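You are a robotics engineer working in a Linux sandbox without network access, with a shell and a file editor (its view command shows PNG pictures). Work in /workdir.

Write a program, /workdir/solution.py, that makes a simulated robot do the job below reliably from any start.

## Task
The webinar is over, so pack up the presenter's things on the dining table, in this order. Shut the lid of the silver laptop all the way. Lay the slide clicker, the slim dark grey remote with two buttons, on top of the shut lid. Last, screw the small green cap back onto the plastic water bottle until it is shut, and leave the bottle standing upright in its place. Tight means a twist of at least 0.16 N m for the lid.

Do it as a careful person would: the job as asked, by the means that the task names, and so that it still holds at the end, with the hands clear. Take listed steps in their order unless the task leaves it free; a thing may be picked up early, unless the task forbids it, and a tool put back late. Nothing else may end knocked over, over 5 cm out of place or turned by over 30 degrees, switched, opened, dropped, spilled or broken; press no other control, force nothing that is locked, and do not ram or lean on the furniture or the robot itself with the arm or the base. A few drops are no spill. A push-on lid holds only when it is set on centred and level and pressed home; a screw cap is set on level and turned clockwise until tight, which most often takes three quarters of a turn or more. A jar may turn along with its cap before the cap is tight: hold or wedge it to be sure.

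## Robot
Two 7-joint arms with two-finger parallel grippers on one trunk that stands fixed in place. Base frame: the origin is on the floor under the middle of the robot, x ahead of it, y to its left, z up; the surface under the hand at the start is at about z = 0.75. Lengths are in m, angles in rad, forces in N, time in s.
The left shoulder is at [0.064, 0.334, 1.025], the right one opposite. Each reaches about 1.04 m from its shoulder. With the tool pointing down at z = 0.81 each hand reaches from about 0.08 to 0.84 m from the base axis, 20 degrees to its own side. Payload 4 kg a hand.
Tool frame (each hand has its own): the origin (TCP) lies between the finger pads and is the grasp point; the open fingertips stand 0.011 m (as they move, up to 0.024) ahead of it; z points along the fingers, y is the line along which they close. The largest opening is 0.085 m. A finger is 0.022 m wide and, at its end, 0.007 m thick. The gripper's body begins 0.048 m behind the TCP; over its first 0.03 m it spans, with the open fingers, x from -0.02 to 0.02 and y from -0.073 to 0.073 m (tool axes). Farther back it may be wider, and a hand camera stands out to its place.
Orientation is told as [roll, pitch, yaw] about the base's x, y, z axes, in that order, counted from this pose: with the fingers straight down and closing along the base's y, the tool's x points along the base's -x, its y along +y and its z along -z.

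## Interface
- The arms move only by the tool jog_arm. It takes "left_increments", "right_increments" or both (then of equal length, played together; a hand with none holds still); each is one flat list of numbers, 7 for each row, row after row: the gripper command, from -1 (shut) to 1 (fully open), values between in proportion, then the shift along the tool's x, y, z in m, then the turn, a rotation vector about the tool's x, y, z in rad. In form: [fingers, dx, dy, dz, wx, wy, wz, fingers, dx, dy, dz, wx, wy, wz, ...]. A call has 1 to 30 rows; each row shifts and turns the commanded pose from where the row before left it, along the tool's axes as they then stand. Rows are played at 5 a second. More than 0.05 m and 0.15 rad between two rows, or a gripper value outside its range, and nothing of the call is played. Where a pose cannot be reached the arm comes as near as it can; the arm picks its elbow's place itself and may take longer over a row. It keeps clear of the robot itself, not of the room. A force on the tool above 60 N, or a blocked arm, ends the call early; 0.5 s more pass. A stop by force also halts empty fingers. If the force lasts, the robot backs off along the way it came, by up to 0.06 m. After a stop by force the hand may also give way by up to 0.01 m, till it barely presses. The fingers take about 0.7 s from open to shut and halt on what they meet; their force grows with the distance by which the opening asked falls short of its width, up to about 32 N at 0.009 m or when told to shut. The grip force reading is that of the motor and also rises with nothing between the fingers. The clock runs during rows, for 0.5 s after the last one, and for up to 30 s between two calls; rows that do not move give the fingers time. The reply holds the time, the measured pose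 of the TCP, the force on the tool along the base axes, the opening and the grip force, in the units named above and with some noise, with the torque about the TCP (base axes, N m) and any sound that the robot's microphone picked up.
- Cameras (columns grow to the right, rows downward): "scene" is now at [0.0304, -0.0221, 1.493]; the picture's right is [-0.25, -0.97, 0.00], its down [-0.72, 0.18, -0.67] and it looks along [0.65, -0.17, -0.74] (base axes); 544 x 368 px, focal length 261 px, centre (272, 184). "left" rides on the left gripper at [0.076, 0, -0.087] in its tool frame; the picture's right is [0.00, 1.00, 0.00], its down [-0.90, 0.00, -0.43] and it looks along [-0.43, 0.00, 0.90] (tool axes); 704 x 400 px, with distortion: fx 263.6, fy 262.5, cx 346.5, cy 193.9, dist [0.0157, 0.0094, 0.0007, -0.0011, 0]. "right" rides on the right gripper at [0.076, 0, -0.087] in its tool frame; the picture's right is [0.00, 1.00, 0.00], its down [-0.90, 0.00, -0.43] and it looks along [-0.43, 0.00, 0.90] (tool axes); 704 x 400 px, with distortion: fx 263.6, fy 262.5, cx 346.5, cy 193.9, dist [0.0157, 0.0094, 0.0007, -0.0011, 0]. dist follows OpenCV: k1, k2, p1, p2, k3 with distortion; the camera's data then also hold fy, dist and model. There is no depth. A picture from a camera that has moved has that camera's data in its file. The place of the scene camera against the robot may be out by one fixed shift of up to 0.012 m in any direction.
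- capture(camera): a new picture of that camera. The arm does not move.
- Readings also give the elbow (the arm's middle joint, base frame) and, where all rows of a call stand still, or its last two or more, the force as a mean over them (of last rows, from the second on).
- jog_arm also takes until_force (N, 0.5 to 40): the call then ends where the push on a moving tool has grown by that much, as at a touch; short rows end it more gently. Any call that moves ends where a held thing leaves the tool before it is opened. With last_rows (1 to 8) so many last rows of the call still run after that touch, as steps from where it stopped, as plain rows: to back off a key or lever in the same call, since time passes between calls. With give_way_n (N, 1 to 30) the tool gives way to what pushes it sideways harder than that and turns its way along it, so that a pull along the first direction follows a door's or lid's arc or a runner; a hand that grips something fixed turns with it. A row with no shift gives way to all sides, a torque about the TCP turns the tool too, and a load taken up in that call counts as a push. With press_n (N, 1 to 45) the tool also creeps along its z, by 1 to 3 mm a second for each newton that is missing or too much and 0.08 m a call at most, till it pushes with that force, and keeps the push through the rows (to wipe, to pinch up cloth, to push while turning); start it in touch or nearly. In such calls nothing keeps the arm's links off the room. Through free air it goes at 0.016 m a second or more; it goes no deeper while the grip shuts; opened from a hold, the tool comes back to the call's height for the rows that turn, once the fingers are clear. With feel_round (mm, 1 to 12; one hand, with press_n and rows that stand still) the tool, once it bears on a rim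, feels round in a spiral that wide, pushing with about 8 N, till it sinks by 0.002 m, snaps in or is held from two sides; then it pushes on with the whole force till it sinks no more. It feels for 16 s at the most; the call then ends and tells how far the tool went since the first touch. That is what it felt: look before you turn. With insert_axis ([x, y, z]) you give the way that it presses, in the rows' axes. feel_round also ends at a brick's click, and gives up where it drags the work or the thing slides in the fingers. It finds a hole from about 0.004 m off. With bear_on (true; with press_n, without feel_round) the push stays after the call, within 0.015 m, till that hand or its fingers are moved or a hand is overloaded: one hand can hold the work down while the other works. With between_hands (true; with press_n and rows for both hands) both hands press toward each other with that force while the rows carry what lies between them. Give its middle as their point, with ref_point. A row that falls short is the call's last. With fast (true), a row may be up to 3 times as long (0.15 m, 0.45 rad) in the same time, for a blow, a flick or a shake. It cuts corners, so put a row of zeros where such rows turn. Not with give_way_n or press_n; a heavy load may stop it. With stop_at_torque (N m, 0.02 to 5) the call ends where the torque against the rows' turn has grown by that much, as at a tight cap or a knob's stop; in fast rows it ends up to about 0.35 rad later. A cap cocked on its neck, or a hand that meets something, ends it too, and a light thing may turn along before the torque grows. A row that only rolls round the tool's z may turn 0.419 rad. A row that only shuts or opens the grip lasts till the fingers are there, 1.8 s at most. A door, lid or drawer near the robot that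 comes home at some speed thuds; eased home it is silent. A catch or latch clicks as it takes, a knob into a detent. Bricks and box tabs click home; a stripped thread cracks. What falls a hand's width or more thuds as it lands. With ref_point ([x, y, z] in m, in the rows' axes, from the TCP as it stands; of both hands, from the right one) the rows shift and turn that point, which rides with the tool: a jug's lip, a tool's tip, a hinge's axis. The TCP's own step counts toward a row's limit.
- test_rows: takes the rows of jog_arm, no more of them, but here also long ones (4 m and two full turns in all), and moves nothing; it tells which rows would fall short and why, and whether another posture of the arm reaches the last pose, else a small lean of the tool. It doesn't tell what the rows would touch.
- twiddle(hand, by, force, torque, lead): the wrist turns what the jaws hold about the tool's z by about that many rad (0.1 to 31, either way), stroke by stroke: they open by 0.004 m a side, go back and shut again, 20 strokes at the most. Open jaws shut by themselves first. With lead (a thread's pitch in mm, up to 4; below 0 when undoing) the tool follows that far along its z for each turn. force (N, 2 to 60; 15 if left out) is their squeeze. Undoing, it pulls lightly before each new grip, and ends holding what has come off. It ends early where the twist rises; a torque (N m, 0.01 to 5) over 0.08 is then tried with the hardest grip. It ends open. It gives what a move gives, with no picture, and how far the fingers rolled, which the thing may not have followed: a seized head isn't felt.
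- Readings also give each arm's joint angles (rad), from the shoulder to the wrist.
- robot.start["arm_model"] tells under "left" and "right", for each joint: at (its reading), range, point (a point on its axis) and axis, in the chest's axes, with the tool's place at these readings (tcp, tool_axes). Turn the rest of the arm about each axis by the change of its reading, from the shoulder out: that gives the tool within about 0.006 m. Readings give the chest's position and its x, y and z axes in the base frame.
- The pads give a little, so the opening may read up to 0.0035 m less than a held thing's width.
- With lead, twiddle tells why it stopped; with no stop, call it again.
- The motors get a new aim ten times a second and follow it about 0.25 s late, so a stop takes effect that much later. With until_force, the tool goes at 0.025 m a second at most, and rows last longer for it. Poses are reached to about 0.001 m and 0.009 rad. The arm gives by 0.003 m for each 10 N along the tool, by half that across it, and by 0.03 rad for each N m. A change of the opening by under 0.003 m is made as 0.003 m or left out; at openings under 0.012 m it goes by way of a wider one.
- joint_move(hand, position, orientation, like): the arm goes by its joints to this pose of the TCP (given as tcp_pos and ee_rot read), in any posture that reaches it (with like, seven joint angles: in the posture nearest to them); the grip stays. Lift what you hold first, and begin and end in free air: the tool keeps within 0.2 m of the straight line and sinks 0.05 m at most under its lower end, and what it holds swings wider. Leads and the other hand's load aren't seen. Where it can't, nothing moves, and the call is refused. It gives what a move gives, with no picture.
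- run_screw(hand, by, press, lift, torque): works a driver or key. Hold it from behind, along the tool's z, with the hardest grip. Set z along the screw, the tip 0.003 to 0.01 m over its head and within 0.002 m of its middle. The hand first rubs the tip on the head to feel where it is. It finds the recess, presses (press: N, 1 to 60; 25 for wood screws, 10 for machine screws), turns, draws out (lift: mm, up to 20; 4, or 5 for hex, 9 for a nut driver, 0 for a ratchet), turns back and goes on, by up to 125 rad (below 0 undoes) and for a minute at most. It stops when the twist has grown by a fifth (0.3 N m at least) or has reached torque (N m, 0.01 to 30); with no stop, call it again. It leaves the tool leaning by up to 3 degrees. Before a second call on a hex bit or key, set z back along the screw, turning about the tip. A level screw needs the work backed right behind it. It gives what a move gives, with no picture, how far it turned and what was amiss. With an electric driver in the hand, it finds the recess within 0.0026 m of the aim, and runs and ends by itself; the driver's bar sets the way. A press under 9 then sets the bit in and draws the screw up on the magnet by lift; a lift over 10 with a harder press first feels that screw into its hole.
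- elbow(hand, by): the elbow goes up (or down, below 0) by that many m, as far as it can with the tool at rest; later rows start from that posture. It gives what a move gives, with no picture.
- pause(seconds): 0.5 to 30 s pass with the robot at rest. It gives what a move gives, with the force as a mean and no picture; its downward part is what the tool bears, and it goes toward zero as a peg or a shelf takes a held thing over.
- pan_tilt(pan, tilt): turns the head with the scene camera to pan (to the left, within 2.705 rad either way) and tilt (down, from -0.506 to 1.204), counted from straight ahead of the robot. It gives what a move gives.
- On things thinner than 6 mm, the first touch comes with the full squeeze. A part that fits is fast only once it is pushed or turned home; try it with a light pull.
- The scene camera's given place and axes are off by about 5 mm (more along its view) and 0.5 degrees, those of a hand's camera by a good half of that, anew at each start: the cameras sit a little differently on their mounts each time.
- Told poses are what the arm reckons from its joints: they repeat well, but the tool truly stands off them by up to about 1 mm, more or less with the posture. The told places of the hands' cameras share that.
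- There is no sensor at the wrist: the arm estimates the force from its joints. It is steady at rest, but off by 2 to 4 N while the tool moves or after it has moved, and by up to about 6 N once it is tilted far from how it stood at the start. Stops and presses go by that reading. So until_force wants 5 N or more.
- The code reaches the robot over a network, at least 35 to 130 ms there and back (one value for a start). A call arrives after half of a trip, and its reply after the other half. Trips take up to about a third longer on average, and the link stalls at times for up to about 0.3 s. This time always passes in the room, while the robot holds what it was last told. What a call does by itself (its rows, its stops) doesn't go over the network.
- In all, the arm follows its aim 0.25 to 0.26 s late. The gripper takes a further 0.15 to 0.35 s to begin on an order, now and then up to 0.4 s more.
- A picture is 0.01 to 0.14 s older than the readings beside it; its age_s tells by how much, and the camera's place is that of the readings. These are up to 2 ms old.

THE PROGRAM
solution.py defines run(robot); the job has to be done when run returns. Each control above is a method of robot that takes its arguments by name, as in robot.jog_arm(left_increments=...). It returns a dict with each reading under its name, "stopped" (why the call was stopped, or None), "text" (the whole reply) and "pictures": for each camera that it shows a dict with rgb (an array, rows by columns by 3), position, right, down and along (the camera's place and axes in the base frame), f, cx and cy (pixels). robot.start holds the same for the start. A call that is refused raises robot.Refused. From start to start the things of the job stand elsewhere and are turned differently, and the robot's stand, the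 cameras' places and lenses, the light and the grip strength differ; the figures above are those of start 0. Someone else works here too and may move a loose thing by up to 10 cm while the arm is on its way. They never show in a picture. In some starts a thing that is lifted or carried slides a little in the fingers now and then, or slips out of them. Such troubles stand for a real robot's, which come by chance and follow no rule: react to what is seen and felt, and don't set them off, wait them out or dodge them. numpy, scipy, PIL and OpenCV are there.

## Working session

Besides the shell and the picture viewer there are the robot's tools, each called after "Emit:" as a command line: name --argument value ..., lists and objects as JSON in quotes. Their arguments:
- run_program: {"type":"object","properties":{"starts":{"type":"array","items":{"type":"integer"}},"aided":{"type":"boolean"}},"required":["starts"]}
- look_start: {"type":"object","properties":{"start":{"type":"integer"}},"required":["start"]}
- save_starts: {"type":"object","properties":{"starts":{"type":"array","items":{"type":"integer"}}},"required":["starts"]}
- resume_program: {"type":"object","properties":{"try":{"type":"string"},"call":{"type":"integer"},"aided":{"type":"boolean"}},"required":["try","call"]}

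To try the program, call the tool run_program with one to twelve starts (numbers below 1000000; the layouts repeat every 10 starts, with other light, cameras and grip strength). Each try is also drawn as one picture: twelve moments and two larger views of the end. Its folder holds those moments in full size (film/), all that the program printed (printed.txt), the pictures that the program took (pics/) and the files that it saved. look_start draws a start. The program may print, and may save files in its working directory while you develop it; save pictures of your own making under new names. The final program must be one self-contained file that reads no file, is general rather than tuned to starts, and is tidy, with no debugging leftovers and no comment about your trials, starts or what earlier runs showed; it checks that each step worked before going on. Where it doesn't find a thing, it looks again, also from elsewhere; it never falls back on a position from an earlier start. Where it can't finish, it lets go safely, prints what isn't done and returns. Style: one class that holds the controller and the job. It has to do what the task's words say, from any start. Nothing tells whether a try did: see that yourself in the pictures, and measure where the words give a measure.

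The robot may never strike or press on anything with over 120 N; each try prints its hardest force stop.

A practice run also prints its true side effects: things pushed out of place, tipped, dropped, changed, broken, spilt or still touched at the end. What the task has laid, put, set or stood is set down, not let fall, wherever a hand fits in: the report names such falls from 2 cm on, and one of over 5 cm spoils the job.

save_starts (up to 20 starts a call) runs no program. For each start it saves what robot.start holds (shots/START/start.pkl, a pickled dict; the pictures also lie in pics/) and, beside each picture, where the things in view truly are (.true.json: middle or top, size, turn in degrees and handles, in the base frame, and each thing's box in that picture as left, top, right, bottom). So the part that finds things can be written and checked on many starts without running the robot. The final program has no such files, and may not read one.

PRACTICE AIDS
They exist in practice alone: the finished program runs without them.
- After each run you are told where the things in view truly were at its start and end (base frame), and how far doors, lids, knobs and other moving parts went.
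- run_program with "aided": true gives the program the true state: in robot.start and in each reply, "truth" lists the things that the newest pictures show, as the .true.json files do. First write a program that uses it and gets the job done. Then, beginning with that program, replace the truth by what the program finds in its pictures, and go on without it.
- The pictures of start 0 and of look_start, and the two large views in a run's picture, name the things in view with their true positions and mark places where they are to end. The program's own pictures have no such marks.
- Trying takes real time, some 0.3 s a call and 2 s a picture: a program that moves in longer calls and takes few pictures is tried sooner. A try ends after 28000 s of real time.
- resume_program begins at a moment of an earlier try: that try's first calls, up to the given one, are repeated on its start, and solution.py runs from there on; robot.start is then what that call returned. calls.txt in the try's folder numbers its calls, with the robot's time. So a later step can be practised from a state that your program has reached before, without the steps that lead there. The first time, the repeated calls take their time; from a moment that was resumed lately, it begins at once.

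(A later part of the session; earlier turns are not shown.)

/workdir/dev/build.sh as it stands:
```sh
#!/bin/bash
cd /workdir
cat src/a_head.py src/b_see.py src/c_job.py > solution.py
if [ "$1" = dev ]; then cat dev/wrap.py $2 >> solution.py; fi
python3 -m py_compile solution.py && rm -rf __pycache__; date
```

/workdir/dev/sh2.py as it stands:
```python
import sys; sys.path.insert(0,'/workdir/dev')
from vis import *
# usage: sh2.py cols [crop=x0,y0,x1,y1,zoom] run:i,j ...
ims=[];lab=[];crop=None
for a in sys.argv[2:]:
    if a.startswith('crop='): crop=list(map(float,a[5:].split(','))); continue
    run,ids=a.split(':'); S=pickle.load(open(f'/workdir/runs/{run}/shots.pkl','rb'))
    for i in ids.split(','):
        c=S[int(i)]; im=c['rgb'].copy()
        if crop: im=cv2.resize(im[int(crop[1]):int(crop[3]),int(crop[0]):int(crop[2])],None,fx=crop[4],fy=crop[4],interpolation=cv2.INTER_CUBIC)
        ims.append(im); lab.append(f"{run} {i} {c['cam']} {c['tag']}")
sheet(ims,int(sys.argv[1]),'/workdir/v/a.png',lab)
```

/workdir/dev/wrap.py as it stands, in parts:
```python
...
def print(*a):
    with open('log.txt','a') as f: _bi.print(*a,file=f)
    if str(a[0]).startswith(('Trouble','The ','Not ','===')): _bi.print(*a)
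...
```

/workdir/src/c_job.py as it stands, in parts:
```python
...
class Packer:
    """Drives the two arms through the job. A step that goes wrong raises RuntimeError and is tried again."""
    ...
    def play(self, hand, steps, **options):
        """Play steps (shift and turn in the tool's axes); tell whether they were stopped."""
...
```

View /workdir/v/a.png

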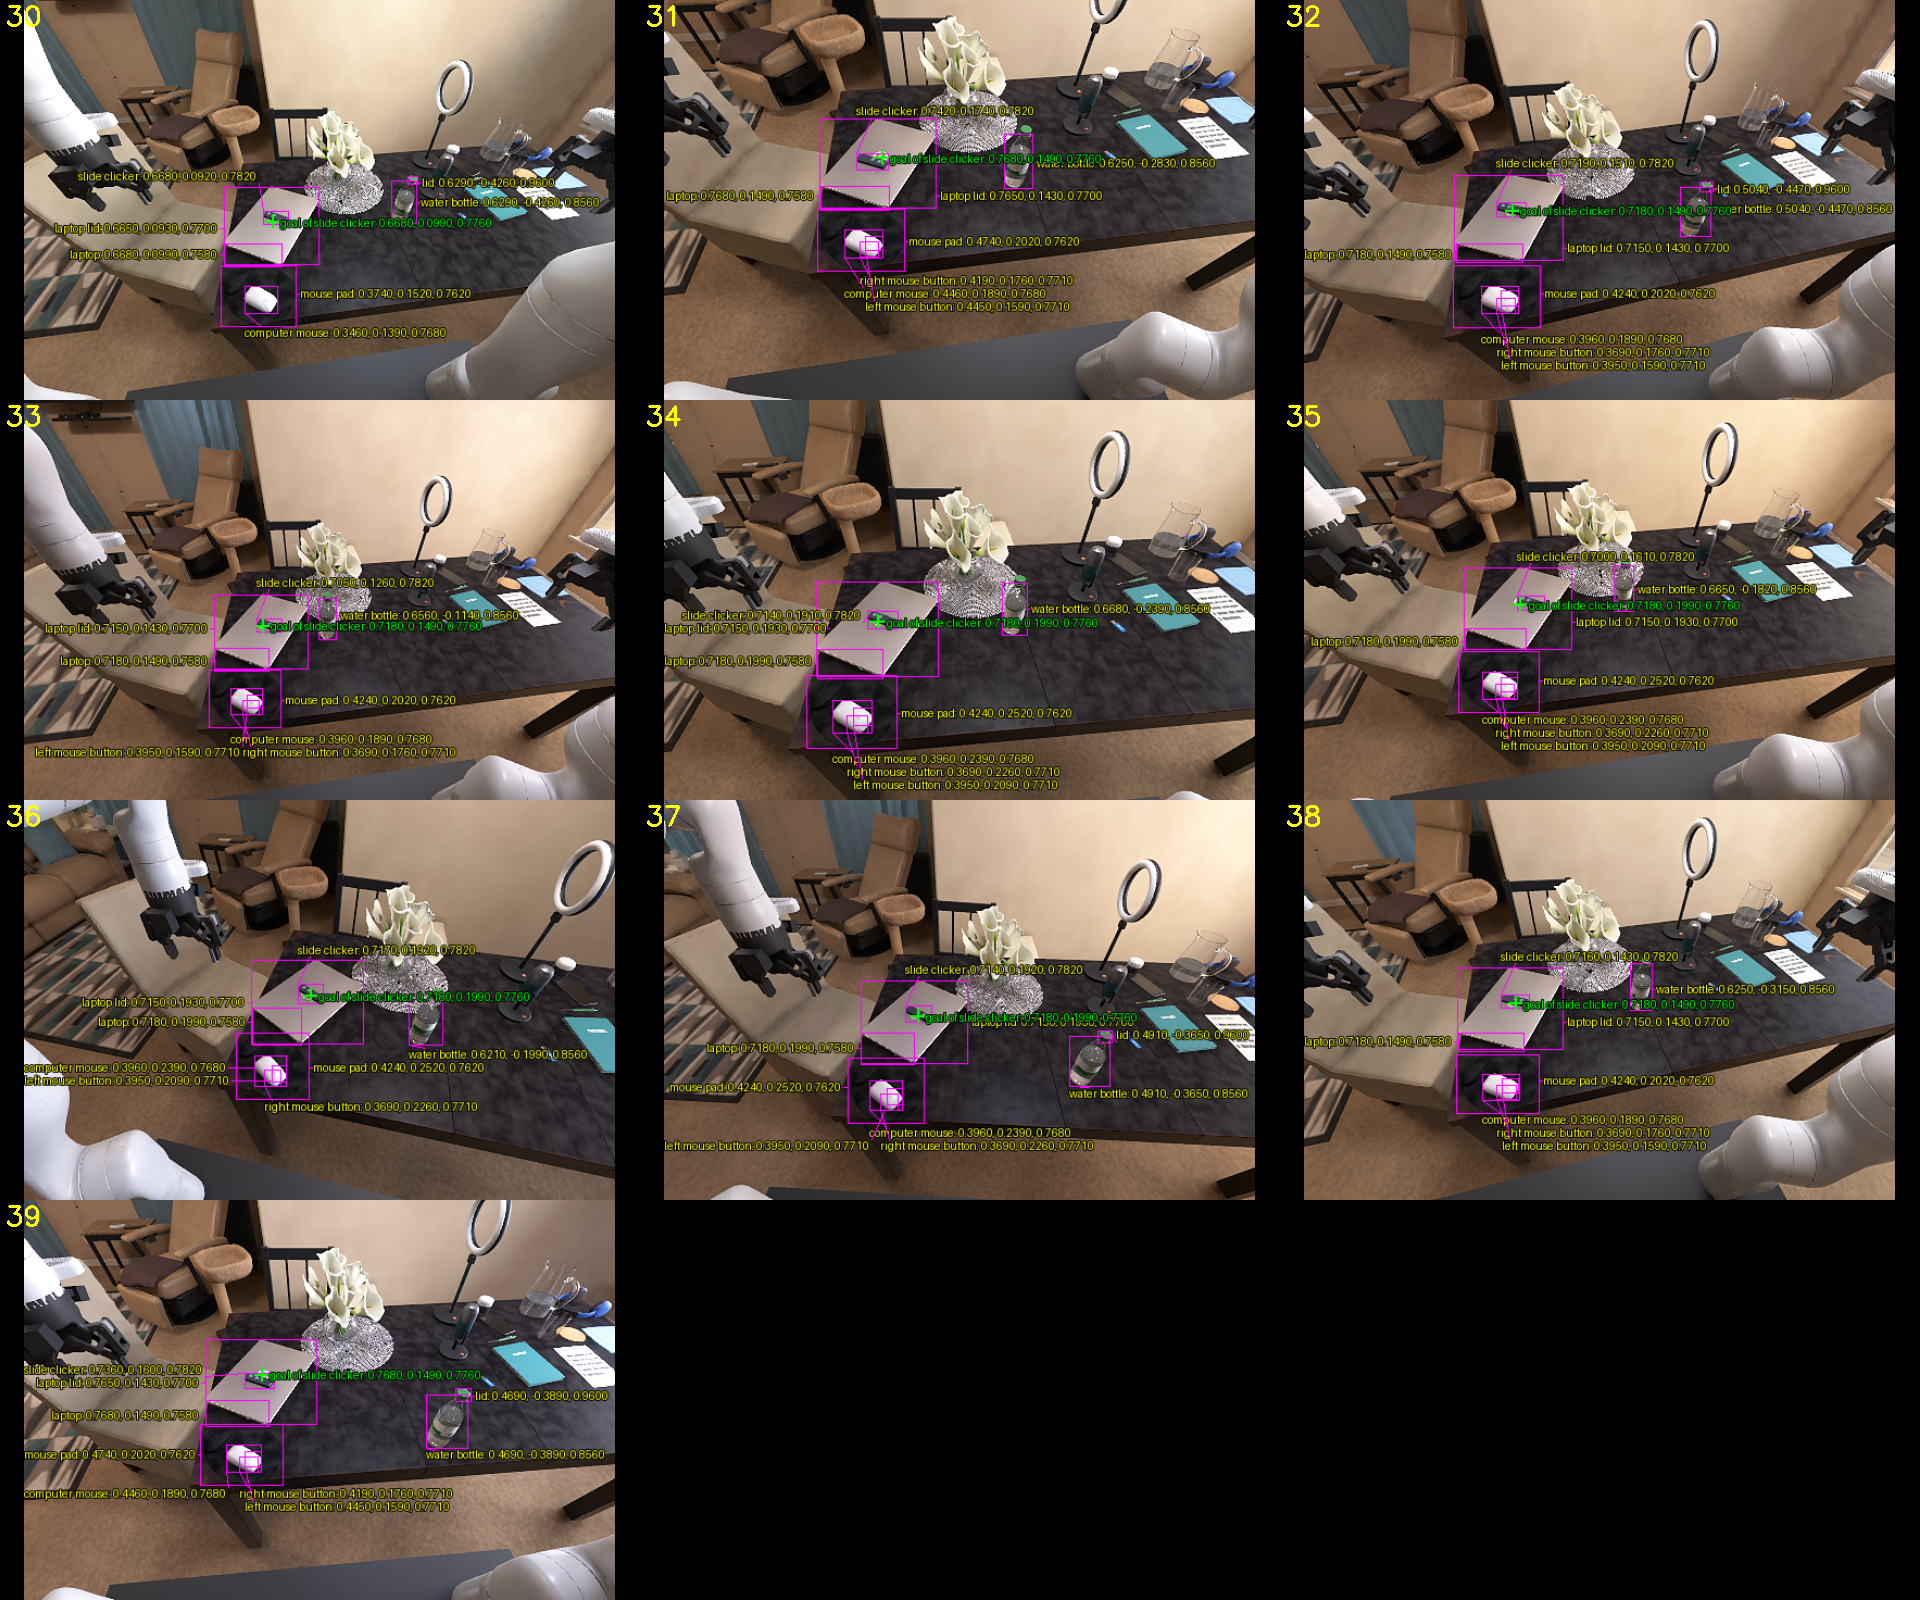

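```bash
cd /workdir && cat > dev/ends.py <<'E'
import cv2,glob,sys,numpy as np
ims=[]
for d in sorted(glob.glob(f'/workdir/runs/{sys.argv[1]}_start*')):
    f=sorted(glob.glob(d+'/pics/*_right.png'))[-1]
    a=cv2.resize(cv2.imread(f)[60:260,230:470],None,fx=1.25,fy=1.25); cv2.putText(a,d.split('start')[-1],(5,25),0,0.8,(0,255,255),2); ims.append(a)
n=5 if len(ims)<=10 else 6
ims+= [np.zeros_like(ims[0])]*(-len(ims)%n)
cv2.imwrite('/workdir/v/a.png',np.vstack([np.hstack(ims[i:i+n]) for i in range(0,len(ims),n)]))
E
python3 dev/ends.py 029
python3 - <<'E'
import cv2,numpy as np
d='/workdir/runs/029_start37/pics/'
ims=[]
for n in ['065','070','074','079','082','086','116','120','124','128','132','135']:
    a=cv2.resize(cv2.imread(d+n+'_right.png')[110:300,260:440],None,fx=1.6,fy=1.6,interpolation=cv2.INTER_CUBIC); cv2.putText(a,n,(5,25),0,0.8,(0,255,255),2); ims.append(a)
cv2.imwrite('/workdir/v/b.png',np.vstack([np.hstack(ims[i:i+6]) for i in (0,6)]))
E
```

```text
(no output)
```

View /workdir/v/a.png

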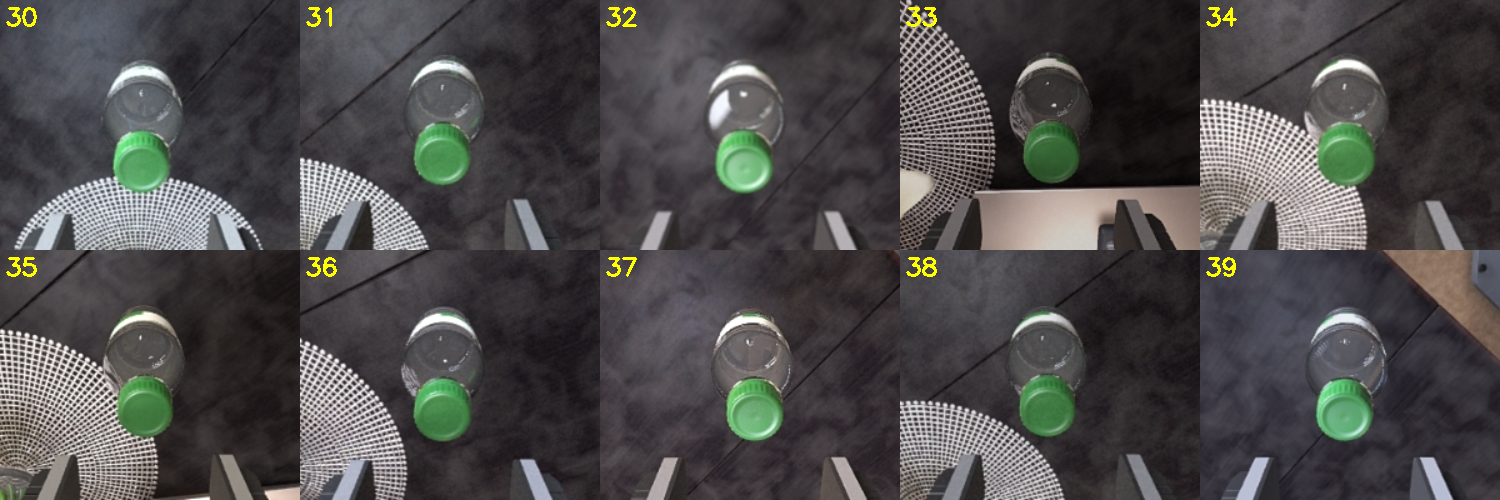

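View /workdir/v/b.png

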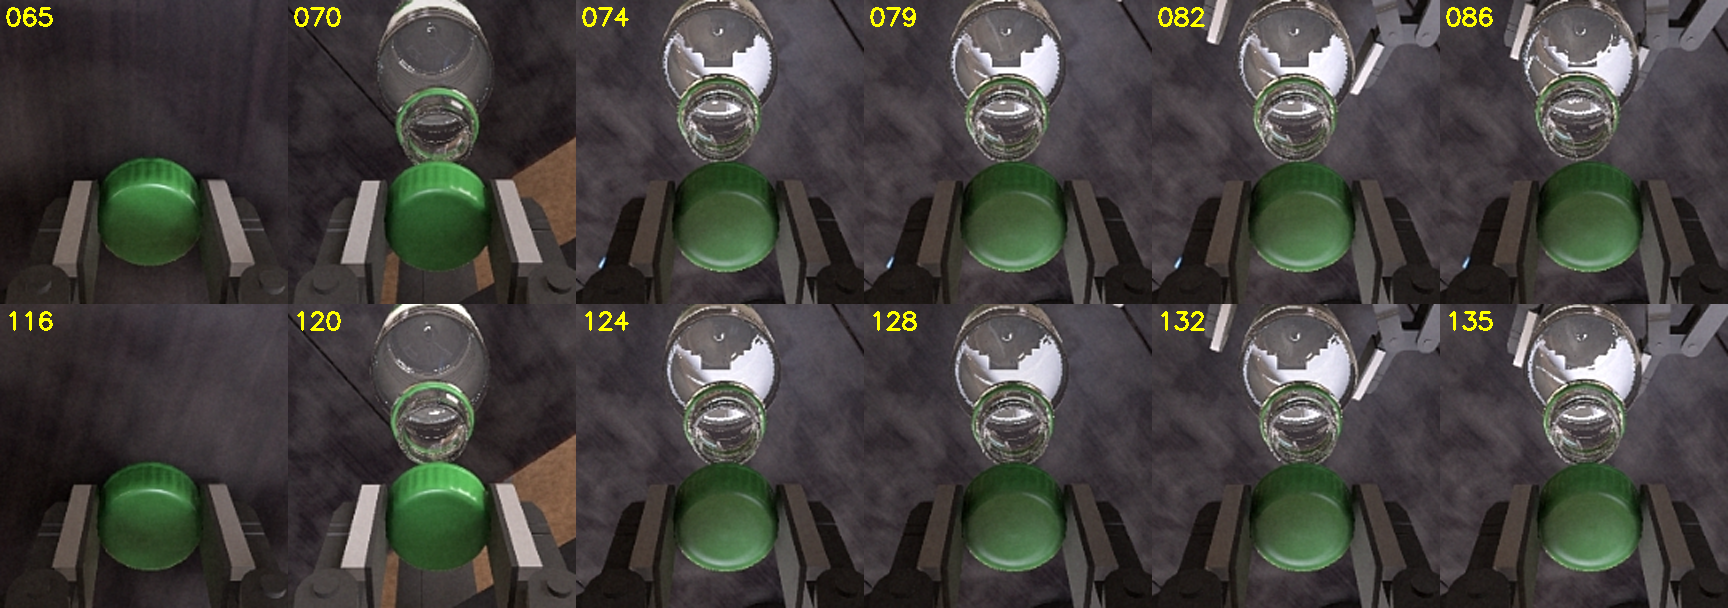

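```bash
cd /workdir && dev/build.sh dev && cat dev/wrap.py && cat dev/log.sh
```

```text
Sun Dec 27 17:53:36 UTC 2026


import pickle as _pk, time as _tm, sys as _sys
np.set_printoptions(precision=4, suppress=True, linewidth=200)
import builtins as _bi
def print(*a):
    with open('log.txt','a') as f: _bi.print(*a,file=f)
    if str(a[0]).startswith(('Trouble','The ','Not ','===')): _bi.print(*a)
class _Log:
    def __init__(s, robot):
        s.r=robot; s.Refused=robot.Refused; s.shots=[]; s.n=0; s.truth={}
        s.start=robot.start if 'left_tcp_pos' in robot.start else robot.pause(seconds=0.5)
        s.last=s.start; s.note(robot.start)
        for cam,c in robot.start.get('pictures',{}).items(): s.keep(cam,c,'start')
    def note(s,r):
        if 'left_tcp_pos' in r: s.last=r
        for x in r.get('truth') or []:
            if 'key' in x['name']: continue
            old=s.truth.get(x['name']); s.truth[x['name']]=x
    def keep(s,cam,c,tag):
        c=dict(c); c.update(tag=tag,cam=cam,truth=dict(s.truth),call=s.n,read={k:v for k,v in s.last.items() if k.startswith(('left_','right_','time'))})
        s.shots.append(c)
    def __getattr__(s,name):
        def f(**kw):
            who=[];fr=_sys._getframe(1)
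            while fr and len(who)<6:
                if fr.f_code.co_name not in ('play','follow','attempt','run','look','<lambda>','<module>','_run_code','_run_module_code','run_path','_run_module_as_main'): who.append(fr.f_code.co_name)
                fr=fr.f_back
            r=getattr(s.r,name)(**kw); s.n+=1; s.note(r)
            if name=='capture':
                s.keep(kw['camera'],r['pictures'][kw['camera']],who[0]); print(f"#{s.n} pic{len(s.shots)-1} {kw['camera']} {'<'.join(who[:2])}",*[f"{k[:1]}={v['centre']},{v.get('yaw')},{v.get('tilt')}" for k,v in s.truth.items() if k in('lid','slide clicker','water bottle')], s.last.get(kw['camera']+'_tcp_pos'))
            elif 'left_tcp_pos' in r and name!='pause':
                h='right' if 'right_increments' in kw else 'left'
                ex=[l[:150].replace('the force on the tool changed by as much as was asked','FORCE').split('; the commanded pose')[0] for l in r['text'].split('\n') if not l.startswith(('left_','right_','chest','head','time_s','truth')) and 'joints allow' not in l]
                print(f"#{s.n} t={r['time_s']:.1f} {h[0]} {'<'.join(who[:2])}",r[h+'_tcp_pos'],r[h+'_ee_rot'],'F',r[h+'_contact_force'],'Tz',r[h+'_wrist_torque'][2],'g',r[h+'_finger_gap'],r[h+'_gripper_force'],*ex)
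            return r
        return f
def _logged(fn):
    def g(*a,**k):
        t=_tm.process_time(); out=fn(*a,**k); print('     ',fn.__name__,out[0],round(out[1],3),f'{_tm.process_time()-t:.1f}s'); return out
    return g
match_laptop,match_clicker,match_cap,match_bottle,match_ring=map(_logged,(match_laptop,match_clicker,match_cap,match_bottle,match_ring))
_hollow=cap_hollowness
def cap_hollowness(*a):
    r=_hollow(*a); print('      hollow',r>0.33,round(r,2)); return r
def _main(log): Packer(log).run()
def run(robot):
    log=_Log(robot)
    try: _main(log)
    finally: _pk.dump(log.shots,open('shots.pkl','wb'))
#!/bin/bash
# usage: log.sh run from to
sed -n "${2:-1},${3:-400}p" /workdir/runs/$1/log.txt | cut -c1-${4:-190}
```

Emit:
run_program --starts '[37]' --aided true

```text
start 37: the program ran to its end; ended at 212 s after 102 calls; force stops 0; side effects: none; picture: runs/030_start37/film.png
truly, at the start (base frame, m): laptop lid middle [0.645, 0.071, 0.872], turned to 101.5 degrees (shut 0.0, open 105.0); slide clicker middle [0.403, -0.171, 0.759], turned -153.0 degrees; laptop middle [0.717, 0.199, 0.759], turned 151.0 degrees; water bottle middle [0.494, -0.364, 0.856], turned -93.0 degrees; clicker back button middle [0.398, -0.174, 0.768], slid to -0.0 (shut 0.0, open 0.002); clicker next button middle [0.376, -0.184, 0.768], slid to -0.0 (shut 0.0, open 0.002); lid middle [0.45, -0.1, 0.756], turned 0.0 degrees; mouse wheel middle [0.382, 0.218, 0.772], turned to 0.0 degrees (shut 0.0, open 360.0); right mouse button middle [0.369, 0.226, 0.771], slid to -0.0 (shut 0.0, open 0.001); left mouse button middle [0.395, 0.209, 0.771], slid to -0.0 (shut 0.0, open 0.001); computer mouse middle [0.396, 0.239, 0.768], turned 146.0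 degrees
truly, at the end (base frame, m): laptop lid middle [0.715, 0.193, 0.77], turned to -0.0 degrees (shut 0.0, open 105.0); slide clicker middle [0.702, 0.17, 0.782], turned -119.0 degrees; laptop middle [0.718, 0.199, 0.758], turned 151.0 degrees; water bottle middle [0.493, -0.362, 0.856], turned -105.0 degrees; lid middle [0.493, -0.362, 0.96], turned -155.0 degrees; computer mouse middle [0.396, 0.239, 0.768], turned 146.0 degrees; mouse pad middle [0.424, 0.252, 0.762], turned 0.0 degrees; right mouse button middle [0.369, 0.226, 0.771], slid to -0.0 (shut 0.0, open 0.001); left mouse button middle [0.395, 0.209, 0.771], slid to -0.0 (shut 0.0, open 0.001)
truly, parts that move: laptop lid turns from 0 (shut) to 105 (open) degrees: 101.5 at the start, -0 to 101.5 on the way, -0 at the end; clicker back button slides from 0 (shut) to 2 (open) mm: -0 at the start, -0 to -0 on the way, -0 at the end; clicker next button slides from 0 (shut) to 2 (open) mm: -0 at the start, -0 to -0 on the way, -0 at the end; mouse wheel turns from 0 (shut) to 360 (open) degrees: 0 at the start, 0 to 0 on the way, 0 at the end; right mouse button slides from 0 (shut) to 1 (open) mm: -0 at the start, -0 to -0 on the way, -0 at the end; left mouse button slides from 0 (shut) to 1 (open) mm: -0 at the start, -0 to -0 on the way, -0 at the end; power key slides from 0 (shut) to 2 (open) mm: -0 at the start, -0 to -0 on the way, -0 at the end; backslash key slides from 0 (shut) to 2 (open) mm: -0 at the start, -0 to -0 on the way, -0 at the end
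Trouble: the clicker slipped out of the fingers.
The cap is tight after 0.79 turns, at 0.62 N m.
The laptop is shut, the clicker lies on it and the bottle is closed.
```

```bash
cd /workdir && grep -n "seat_cap\|screw_cap" runs/030_start37/log.txt | cut -c1-230 | head -20; cat > dev/x_seat.py <<'E'
def _main(log):
    P=Packer(log)
    P.asked_gap['right']=0.0; P.held['right']='cap'
    print('=== start',log.start['right_tcp_pos'],log.start['right_contact_force'],log.start['right_finger_gap'],log.start['right_gripper_force'], log.start['left_contact_force'])
    log.capture(camera='right')
    for k in range(9):
        P.play('right',[(0,0,0.002,0,0,0)]); P.now=log.pause(seconds=0.5)
        print('===',P.now['right_tcp_pos'],P.now['right_contact_force'],P.now['right_wrist_torque'],P.now['right_finger_gap'],P.now['right_gripper_force'],P.now['left_contact_force'])
        log.capture(camera='right')
E
dev/build.sh dev dev/x_seat.py
```

```text
99:#82 pic19 right see_neck<seat_cap s=[0.702, 0.17, 0.782],-119.0,0 w=[0.494, -0.365, 0.857],-94.0,0 l=[0.504, -0.37, 0.998],125.0,1 [0.5042, -0.3709, 1.0177]
101:#83 t=167.4 r seat_cap<close_bottle [0.4933, -0.366, 0.9943] [0.002, -0.002, -0.658] F [-1.0, 0.0, 1.7] Tz 0.06 g 0.0315 32.5
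102:#84 t=170.3 r touch_down<seat_cap [0.4931, -0.3661, 0.9827] [-0.003, -0.002, -0.658] F [-2.4, 0.1, 2.3] Tz 0.1 g 0.0315 32.7 stopped in row 11 (right hand): FORCE
103:#85 t=172.6 r screw_cap<close_bottle [0.4929, -0.3656, 0.9817] [-0.005, 0.003, -1.862] F [-1.9, 0.8, 4.4] Tz 0.07 g 0.0315 33.2
104:#86 t=175.1 r screw_cap<close_bottle [0.4936, -0.3648, 0.9811] [-0.011, 0.005, -3.063] F [-2.4, 0.0, 5.9] Tz -0.1 g 0.0315 32.5
105:#87 t=178.3 r screw_cap<close_bottle [0.4936, -0.3657, 0.9803] [-0.012, 0.002, 2.026] F [-0.6, 0.6, 6.1] Tz 0.15 g 0.0315 32.2
106:#88 t=181.3 r screw_cap<close_bottle [0.494, -0.366, 0.9799] [-0.014, -0.005, 1.309] F [-1.0, 0.5, 4.8] Tz 0.11 g 0.0315 33.3
107:#89 t=183.9 r screw_cap<close_bottle [0.4942, -0.3663, 0.9798] [-0.018, -0.005, 0.89] F [-0.2, 0.1, 0.7] Tz -0.15 g 0.0315 32.7 stopped in row 9 (right hand): the torque grew by the amount asked
108:#90 t=185.5 r screw_cap<close_bottle [0.4941, -0.3667, 0.98] [-0.01, -0.005, 0.847] F [-0.2, -0.1, 0.6] Tz 0.24 g 0.0315 32.7
109:#91 t=186.9 r screw_cap<close_bottle [0.4939, -0.3662, 0.98] [-0.014, -0.012, 0.792] F [-0.7, 0.7, 3.3] Tz 0.32 g 0.0315 32.7
110:#92 t=188.5 r screw_cap<close_bottle [0.4936, -0.3664, 0.9799] [-0.014, -0.008, 0.74] F [-1.2, 0.1, 4.2] Tz 0.29 g 0.0315 33.3
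111:#93 t=189.2 r screw_cap<close_bottle [0.494, -0.3663, 0.9799] [-0.012, -0.005, 0.705] F [-1.5, -1.0, 4.7] Tz 0.69 g 0.0315 32.5
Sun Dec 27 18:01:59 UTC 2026
```

Emit:
resume_program --try "029_start37" --call 68 --aided true

```text
start 37: the program ran to its end; ended at 160 s after 28 calls; force stops 0; side effects: water bottle is still touched; water bottle/cap is still touched; picture: runs/031_start37/film.png
truly, at the start (base frame, m): laptop lid middle [0.645, 0.071, 0.872], turned to 101.5 degrees (shut 0.0, open 105.0); slide clicker middle [0.403, -0.171, 0.759], turned -153.0 degrees; laptop middle [0.717, 0.199, 0.759], turned 151.0 degrees; water bottle middle [0.494, -0.364, 0.856], turned -93.0 degrees; clicker back button middle [0.398, -0.174, 0.768], slid to -0.0 (shut 0.0, open 0.002); clicker next button middle [0.376, -0.184, 0.768], slid to -0.0 (shut 0.0, open 0.002); lid middle [0.45, -0.1, 0.756], turned 0.0 degrees; mouse wheel middle [0.382, 0.218, 0.772], turned to 0.0 degrees (shut 0.0, open 360.0); right mouse button middle [0.369, 0.226, 0.771], slid to -0.0 (shut 0.0, open 0.001); left mouse button middle [0.395, 0.209, 0.771], slid to -0.0 (shut 0.0, open 0.001); computer mouse middle [0.396, 0.239, 0.768], turned 146.0 degrees
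truly, at the end (base frame, m): laptop lid middle [0.715, 0.193, 0.77], turned to -0.0 degrees (shut 0.0, open 105.0); slide clicker middle [0.714, 0.192, 0.782], turned -119.0 degrees; laptop middle [0.718, 0.199, 0.758], turned 151.0 degrees; water bottle middle [0.492, -0.365, 0.857], turned -94.0 degrees; lid middle [0.492, -0.366, 0.963], turned 142.0 degrees; USB stick middle [0.64, -0.6, 0.754], turned 20.0 degrees; microphone mute button middle [0.776, -0.56, 0.767], slid to -0.0 (shut 0.0, open 0.002); microphone head middle [0.81, -0.54, 0.892], turned to 0.0 degrees (shut 0.0, open 60.0); desk microphone middle [0.81, -0.54, 0.813], turned 0.0 degrees
truly, parts that move: laptop lid turns from 0 (shut) to 105 (open) degrees: 101.5 at the start, -0 to 101.5 on the way, -0 at the end; clicker back button slides from 0 (shut) to 2 (open) mm: -0 at the start, -0 to -0 on the way, -0 at the end; clicker next button slides from 0 (shut) to 2 (open) mm: -0 at the start, -0 to -0 on the way, -0 at the end; mouse wheel turns from 0 (shut) to 360 (open) degrees: 0 at the start, 0 to 0 on the way, 0 at the end; right mouse button slides from 0 (shut) to 1 (open) mm: -0 at the start, -0 to -0 on the way, -0 at the end; left mouse button slides from 0 (shut) to 1 (open) mm: -0 at the start, -0 to -0 on the way, -0 at the end; power key slides from 0 (shut) to 2 (open) mm: -0 at the start, -0 to -0 on the way, -0 at the end; backslash key slides from 0 (shut) to 2 (open) mm: -0 at the start, -0 to -0 on the way, -0 at the end
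=== start [0.491, -0.3665, 0.9942] [-0.4, 0.2, 1.3] 0.0312 32.6 [3.3, 3.3, 1.3]
=== [0.4915, -0.3663, 0.9921] [-0.4, 0.6, 2.4] [-0.08, -0.19, 0.08] 0.0312 32.1 [3.0, 3.3, 1.0]
=== [0.4915, -0.3668, 0.9902] [-0.7, 0.5, 1.8] [-0.06, -0.25, 0.1] 0.0312 33.0 [2.8, 3.2, 1.1]
=== [0.4915, -0.3664, 0.9881] [-1.4, 1.0, 1.3] [-0.13, -0.36, 0.11] 0.0312 32.4 [2.8, 3.2, 1.0]
=== [0.4913, -0.3664, 0.9861] [-1.5, 0.0, 0.9] [0.02, -0.37, 0.12] 0.0312 32.7 [2.7, 3.3, 1.0]
=== [0.4914, -0.3663, 0.984] [-1.4, -0.1, 1.1] [0.03, -0.35, 0.13] 0.0312 32.7 [2.7, 3.2, 1.0]
=== [0.4918, -0.3665, 0.9821] [-0.9, 0.0, 1.3] [0.01, -0.27, 0.13] 0.0312 32.8 [2.7, 3.2, 1.0]
=== [0.4917, -0.3664, 0.9801] [-0.5, -0.4, 1.6] [0.06, -0.19, 0.12] 0.0312 32.9 [2.6, 3.2, 0.9]
=== [0.4916, -0.3664, 0.978] [-0.8, -0.2, 1.0] [0.07, -0.26, 0.1] 0.0312 32.6 [2.7, 2.2, 0.7]
=== [0.4916, -0.3661, 0.9768] [-0.9, 1.4, 3.4] [0.02, -0.2, 0.07] 0.0312 32.5 [2.5, 1.3, 1.9]
```

```bash
cd /workdir && grep "pic" runs/031_start37/log.txt | cut -c1-200; python3 dev/sh2.py 6 crop=270,130,430,300,1.8 031_start37:0,1,2,3,4,5,6,7,8,9,10
```

```text
#1 pic0 right _main s=[0.714, 0.192, 0.782],-119.0,0 w=[0.493, -0.365, 0.857],-94.0,0 l=[0.491, -0.366, 0.977],142.0,0 [0.491, -0.3665, 0.9942]
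#4 pic1 right _main s=[0.714, 0.192, 0.782],-119.0,0 w=[0.493, -0.365, 0.857],-94.0,0 l=[0.492, -0.366, 0.975],142.0,0 [0.4915, -0.3663, 0.9921]
#7 pic2 right _main s=[0.714, 0.192, 0.782],-119.0,0 w=[0.493, -0.365, 0.857],-94.0,0 l=[0.492, -0.366, 0.973],142.0,0 [0.4915, -0.3668, 0.9902]
#10 pic3 right _main s=[0.714, 0.192, 0.782],-119.0,0 w=[0.492, -0.365, 0.857],-94.0,0 l=[0.492, -0.366, 0.971],142.0,0 [0.4915, -0.3664, 0.9881]
#13 pic4 right _main s=[0.714, 0.192, 0.782],-119.0,0 w=[0.492, -0.365, 0.857],-94.0,0 l=[0.492, -0.366, 0.969],142.0,0 [0.4913, -0.3664, 0.9861]
#16 pic5 right _main s=[0.714, 0.192, 0.782],-119.0,0 w=[0.492, -0.365, 0.857],-94.0,0 l=[0.492, -0.366, 0.967],142.0,0 [0.4914, -0.3663, 0.984]
#19 pic6 right _main s=[0.714, 0.192, 0.782],-119.0,0 w=[0.492, -0.365, 0.857],-94.0,0 l=[0.492, -0.366, 0.968],142.0,1 [0.4918, -0.3665, 0.9821]
#22 pic7 right _main s=[0.714, 0.192, 0.782],-119.0,0 w=[0.492, -0.365, 0.857],-94.0,0 l=[0.492, -0.366, 0.966],142.0,1 [0.4917, -0.3664, 0.9801]
#25 pic8 right _main s=[0.714, 0.192, 0.782],-119.0,0 w=[0.492, -0.365, 0.857],-94.0,0 l=[0.492, -0.366, 0.964],142.0,1 [0.4916, -0.3664, 0.978]
#28 pic9 right _main s=[0.714, 0.192, 0.782],-119.0,0 w=[0.492, -0.365, 0.857],-94.0,0 l=[0.492, -0.366, 0.963],142.0,0 [0.4916, -0.3661, 0.9768]Traceback (most recent call last):
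  File "/workdir/dev/sh2.py", line 9, in <module>
    c=S[int(i)]; im=c['rgb'].copy()
      ~^^^^^^^^
IndexError: list index out of range
```

View /workdir/v/a.png

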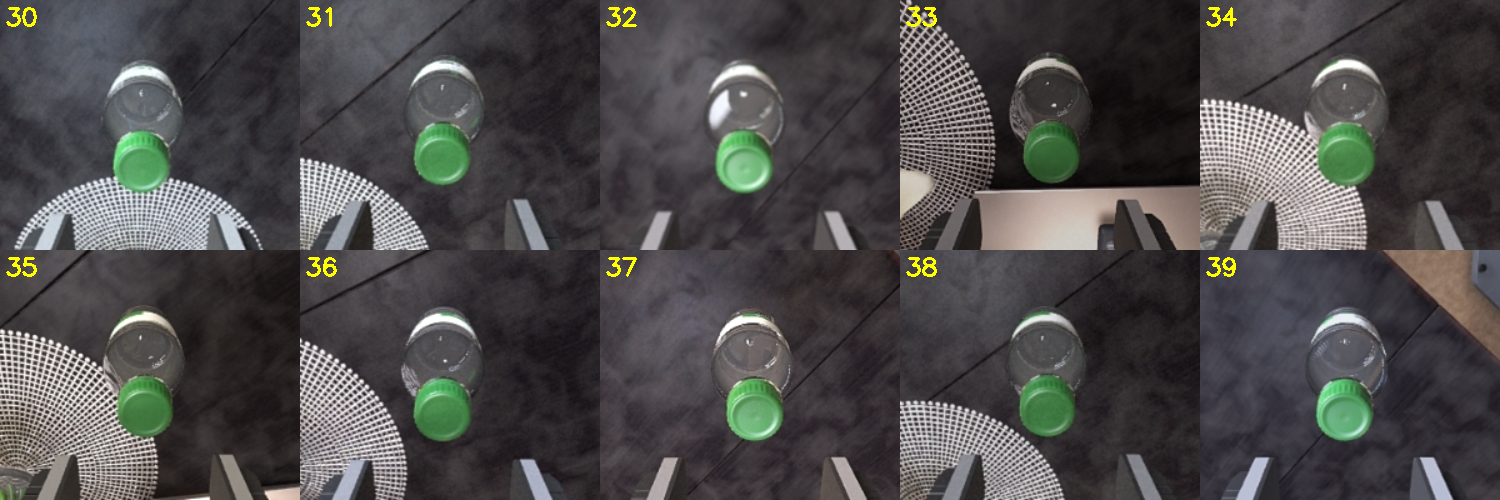

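```bash
cd /workdir && dev/build.sh final && cmp solution.py dev/final_v1.py && echo same
```

```text
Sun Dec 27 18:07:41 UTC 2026
same
```

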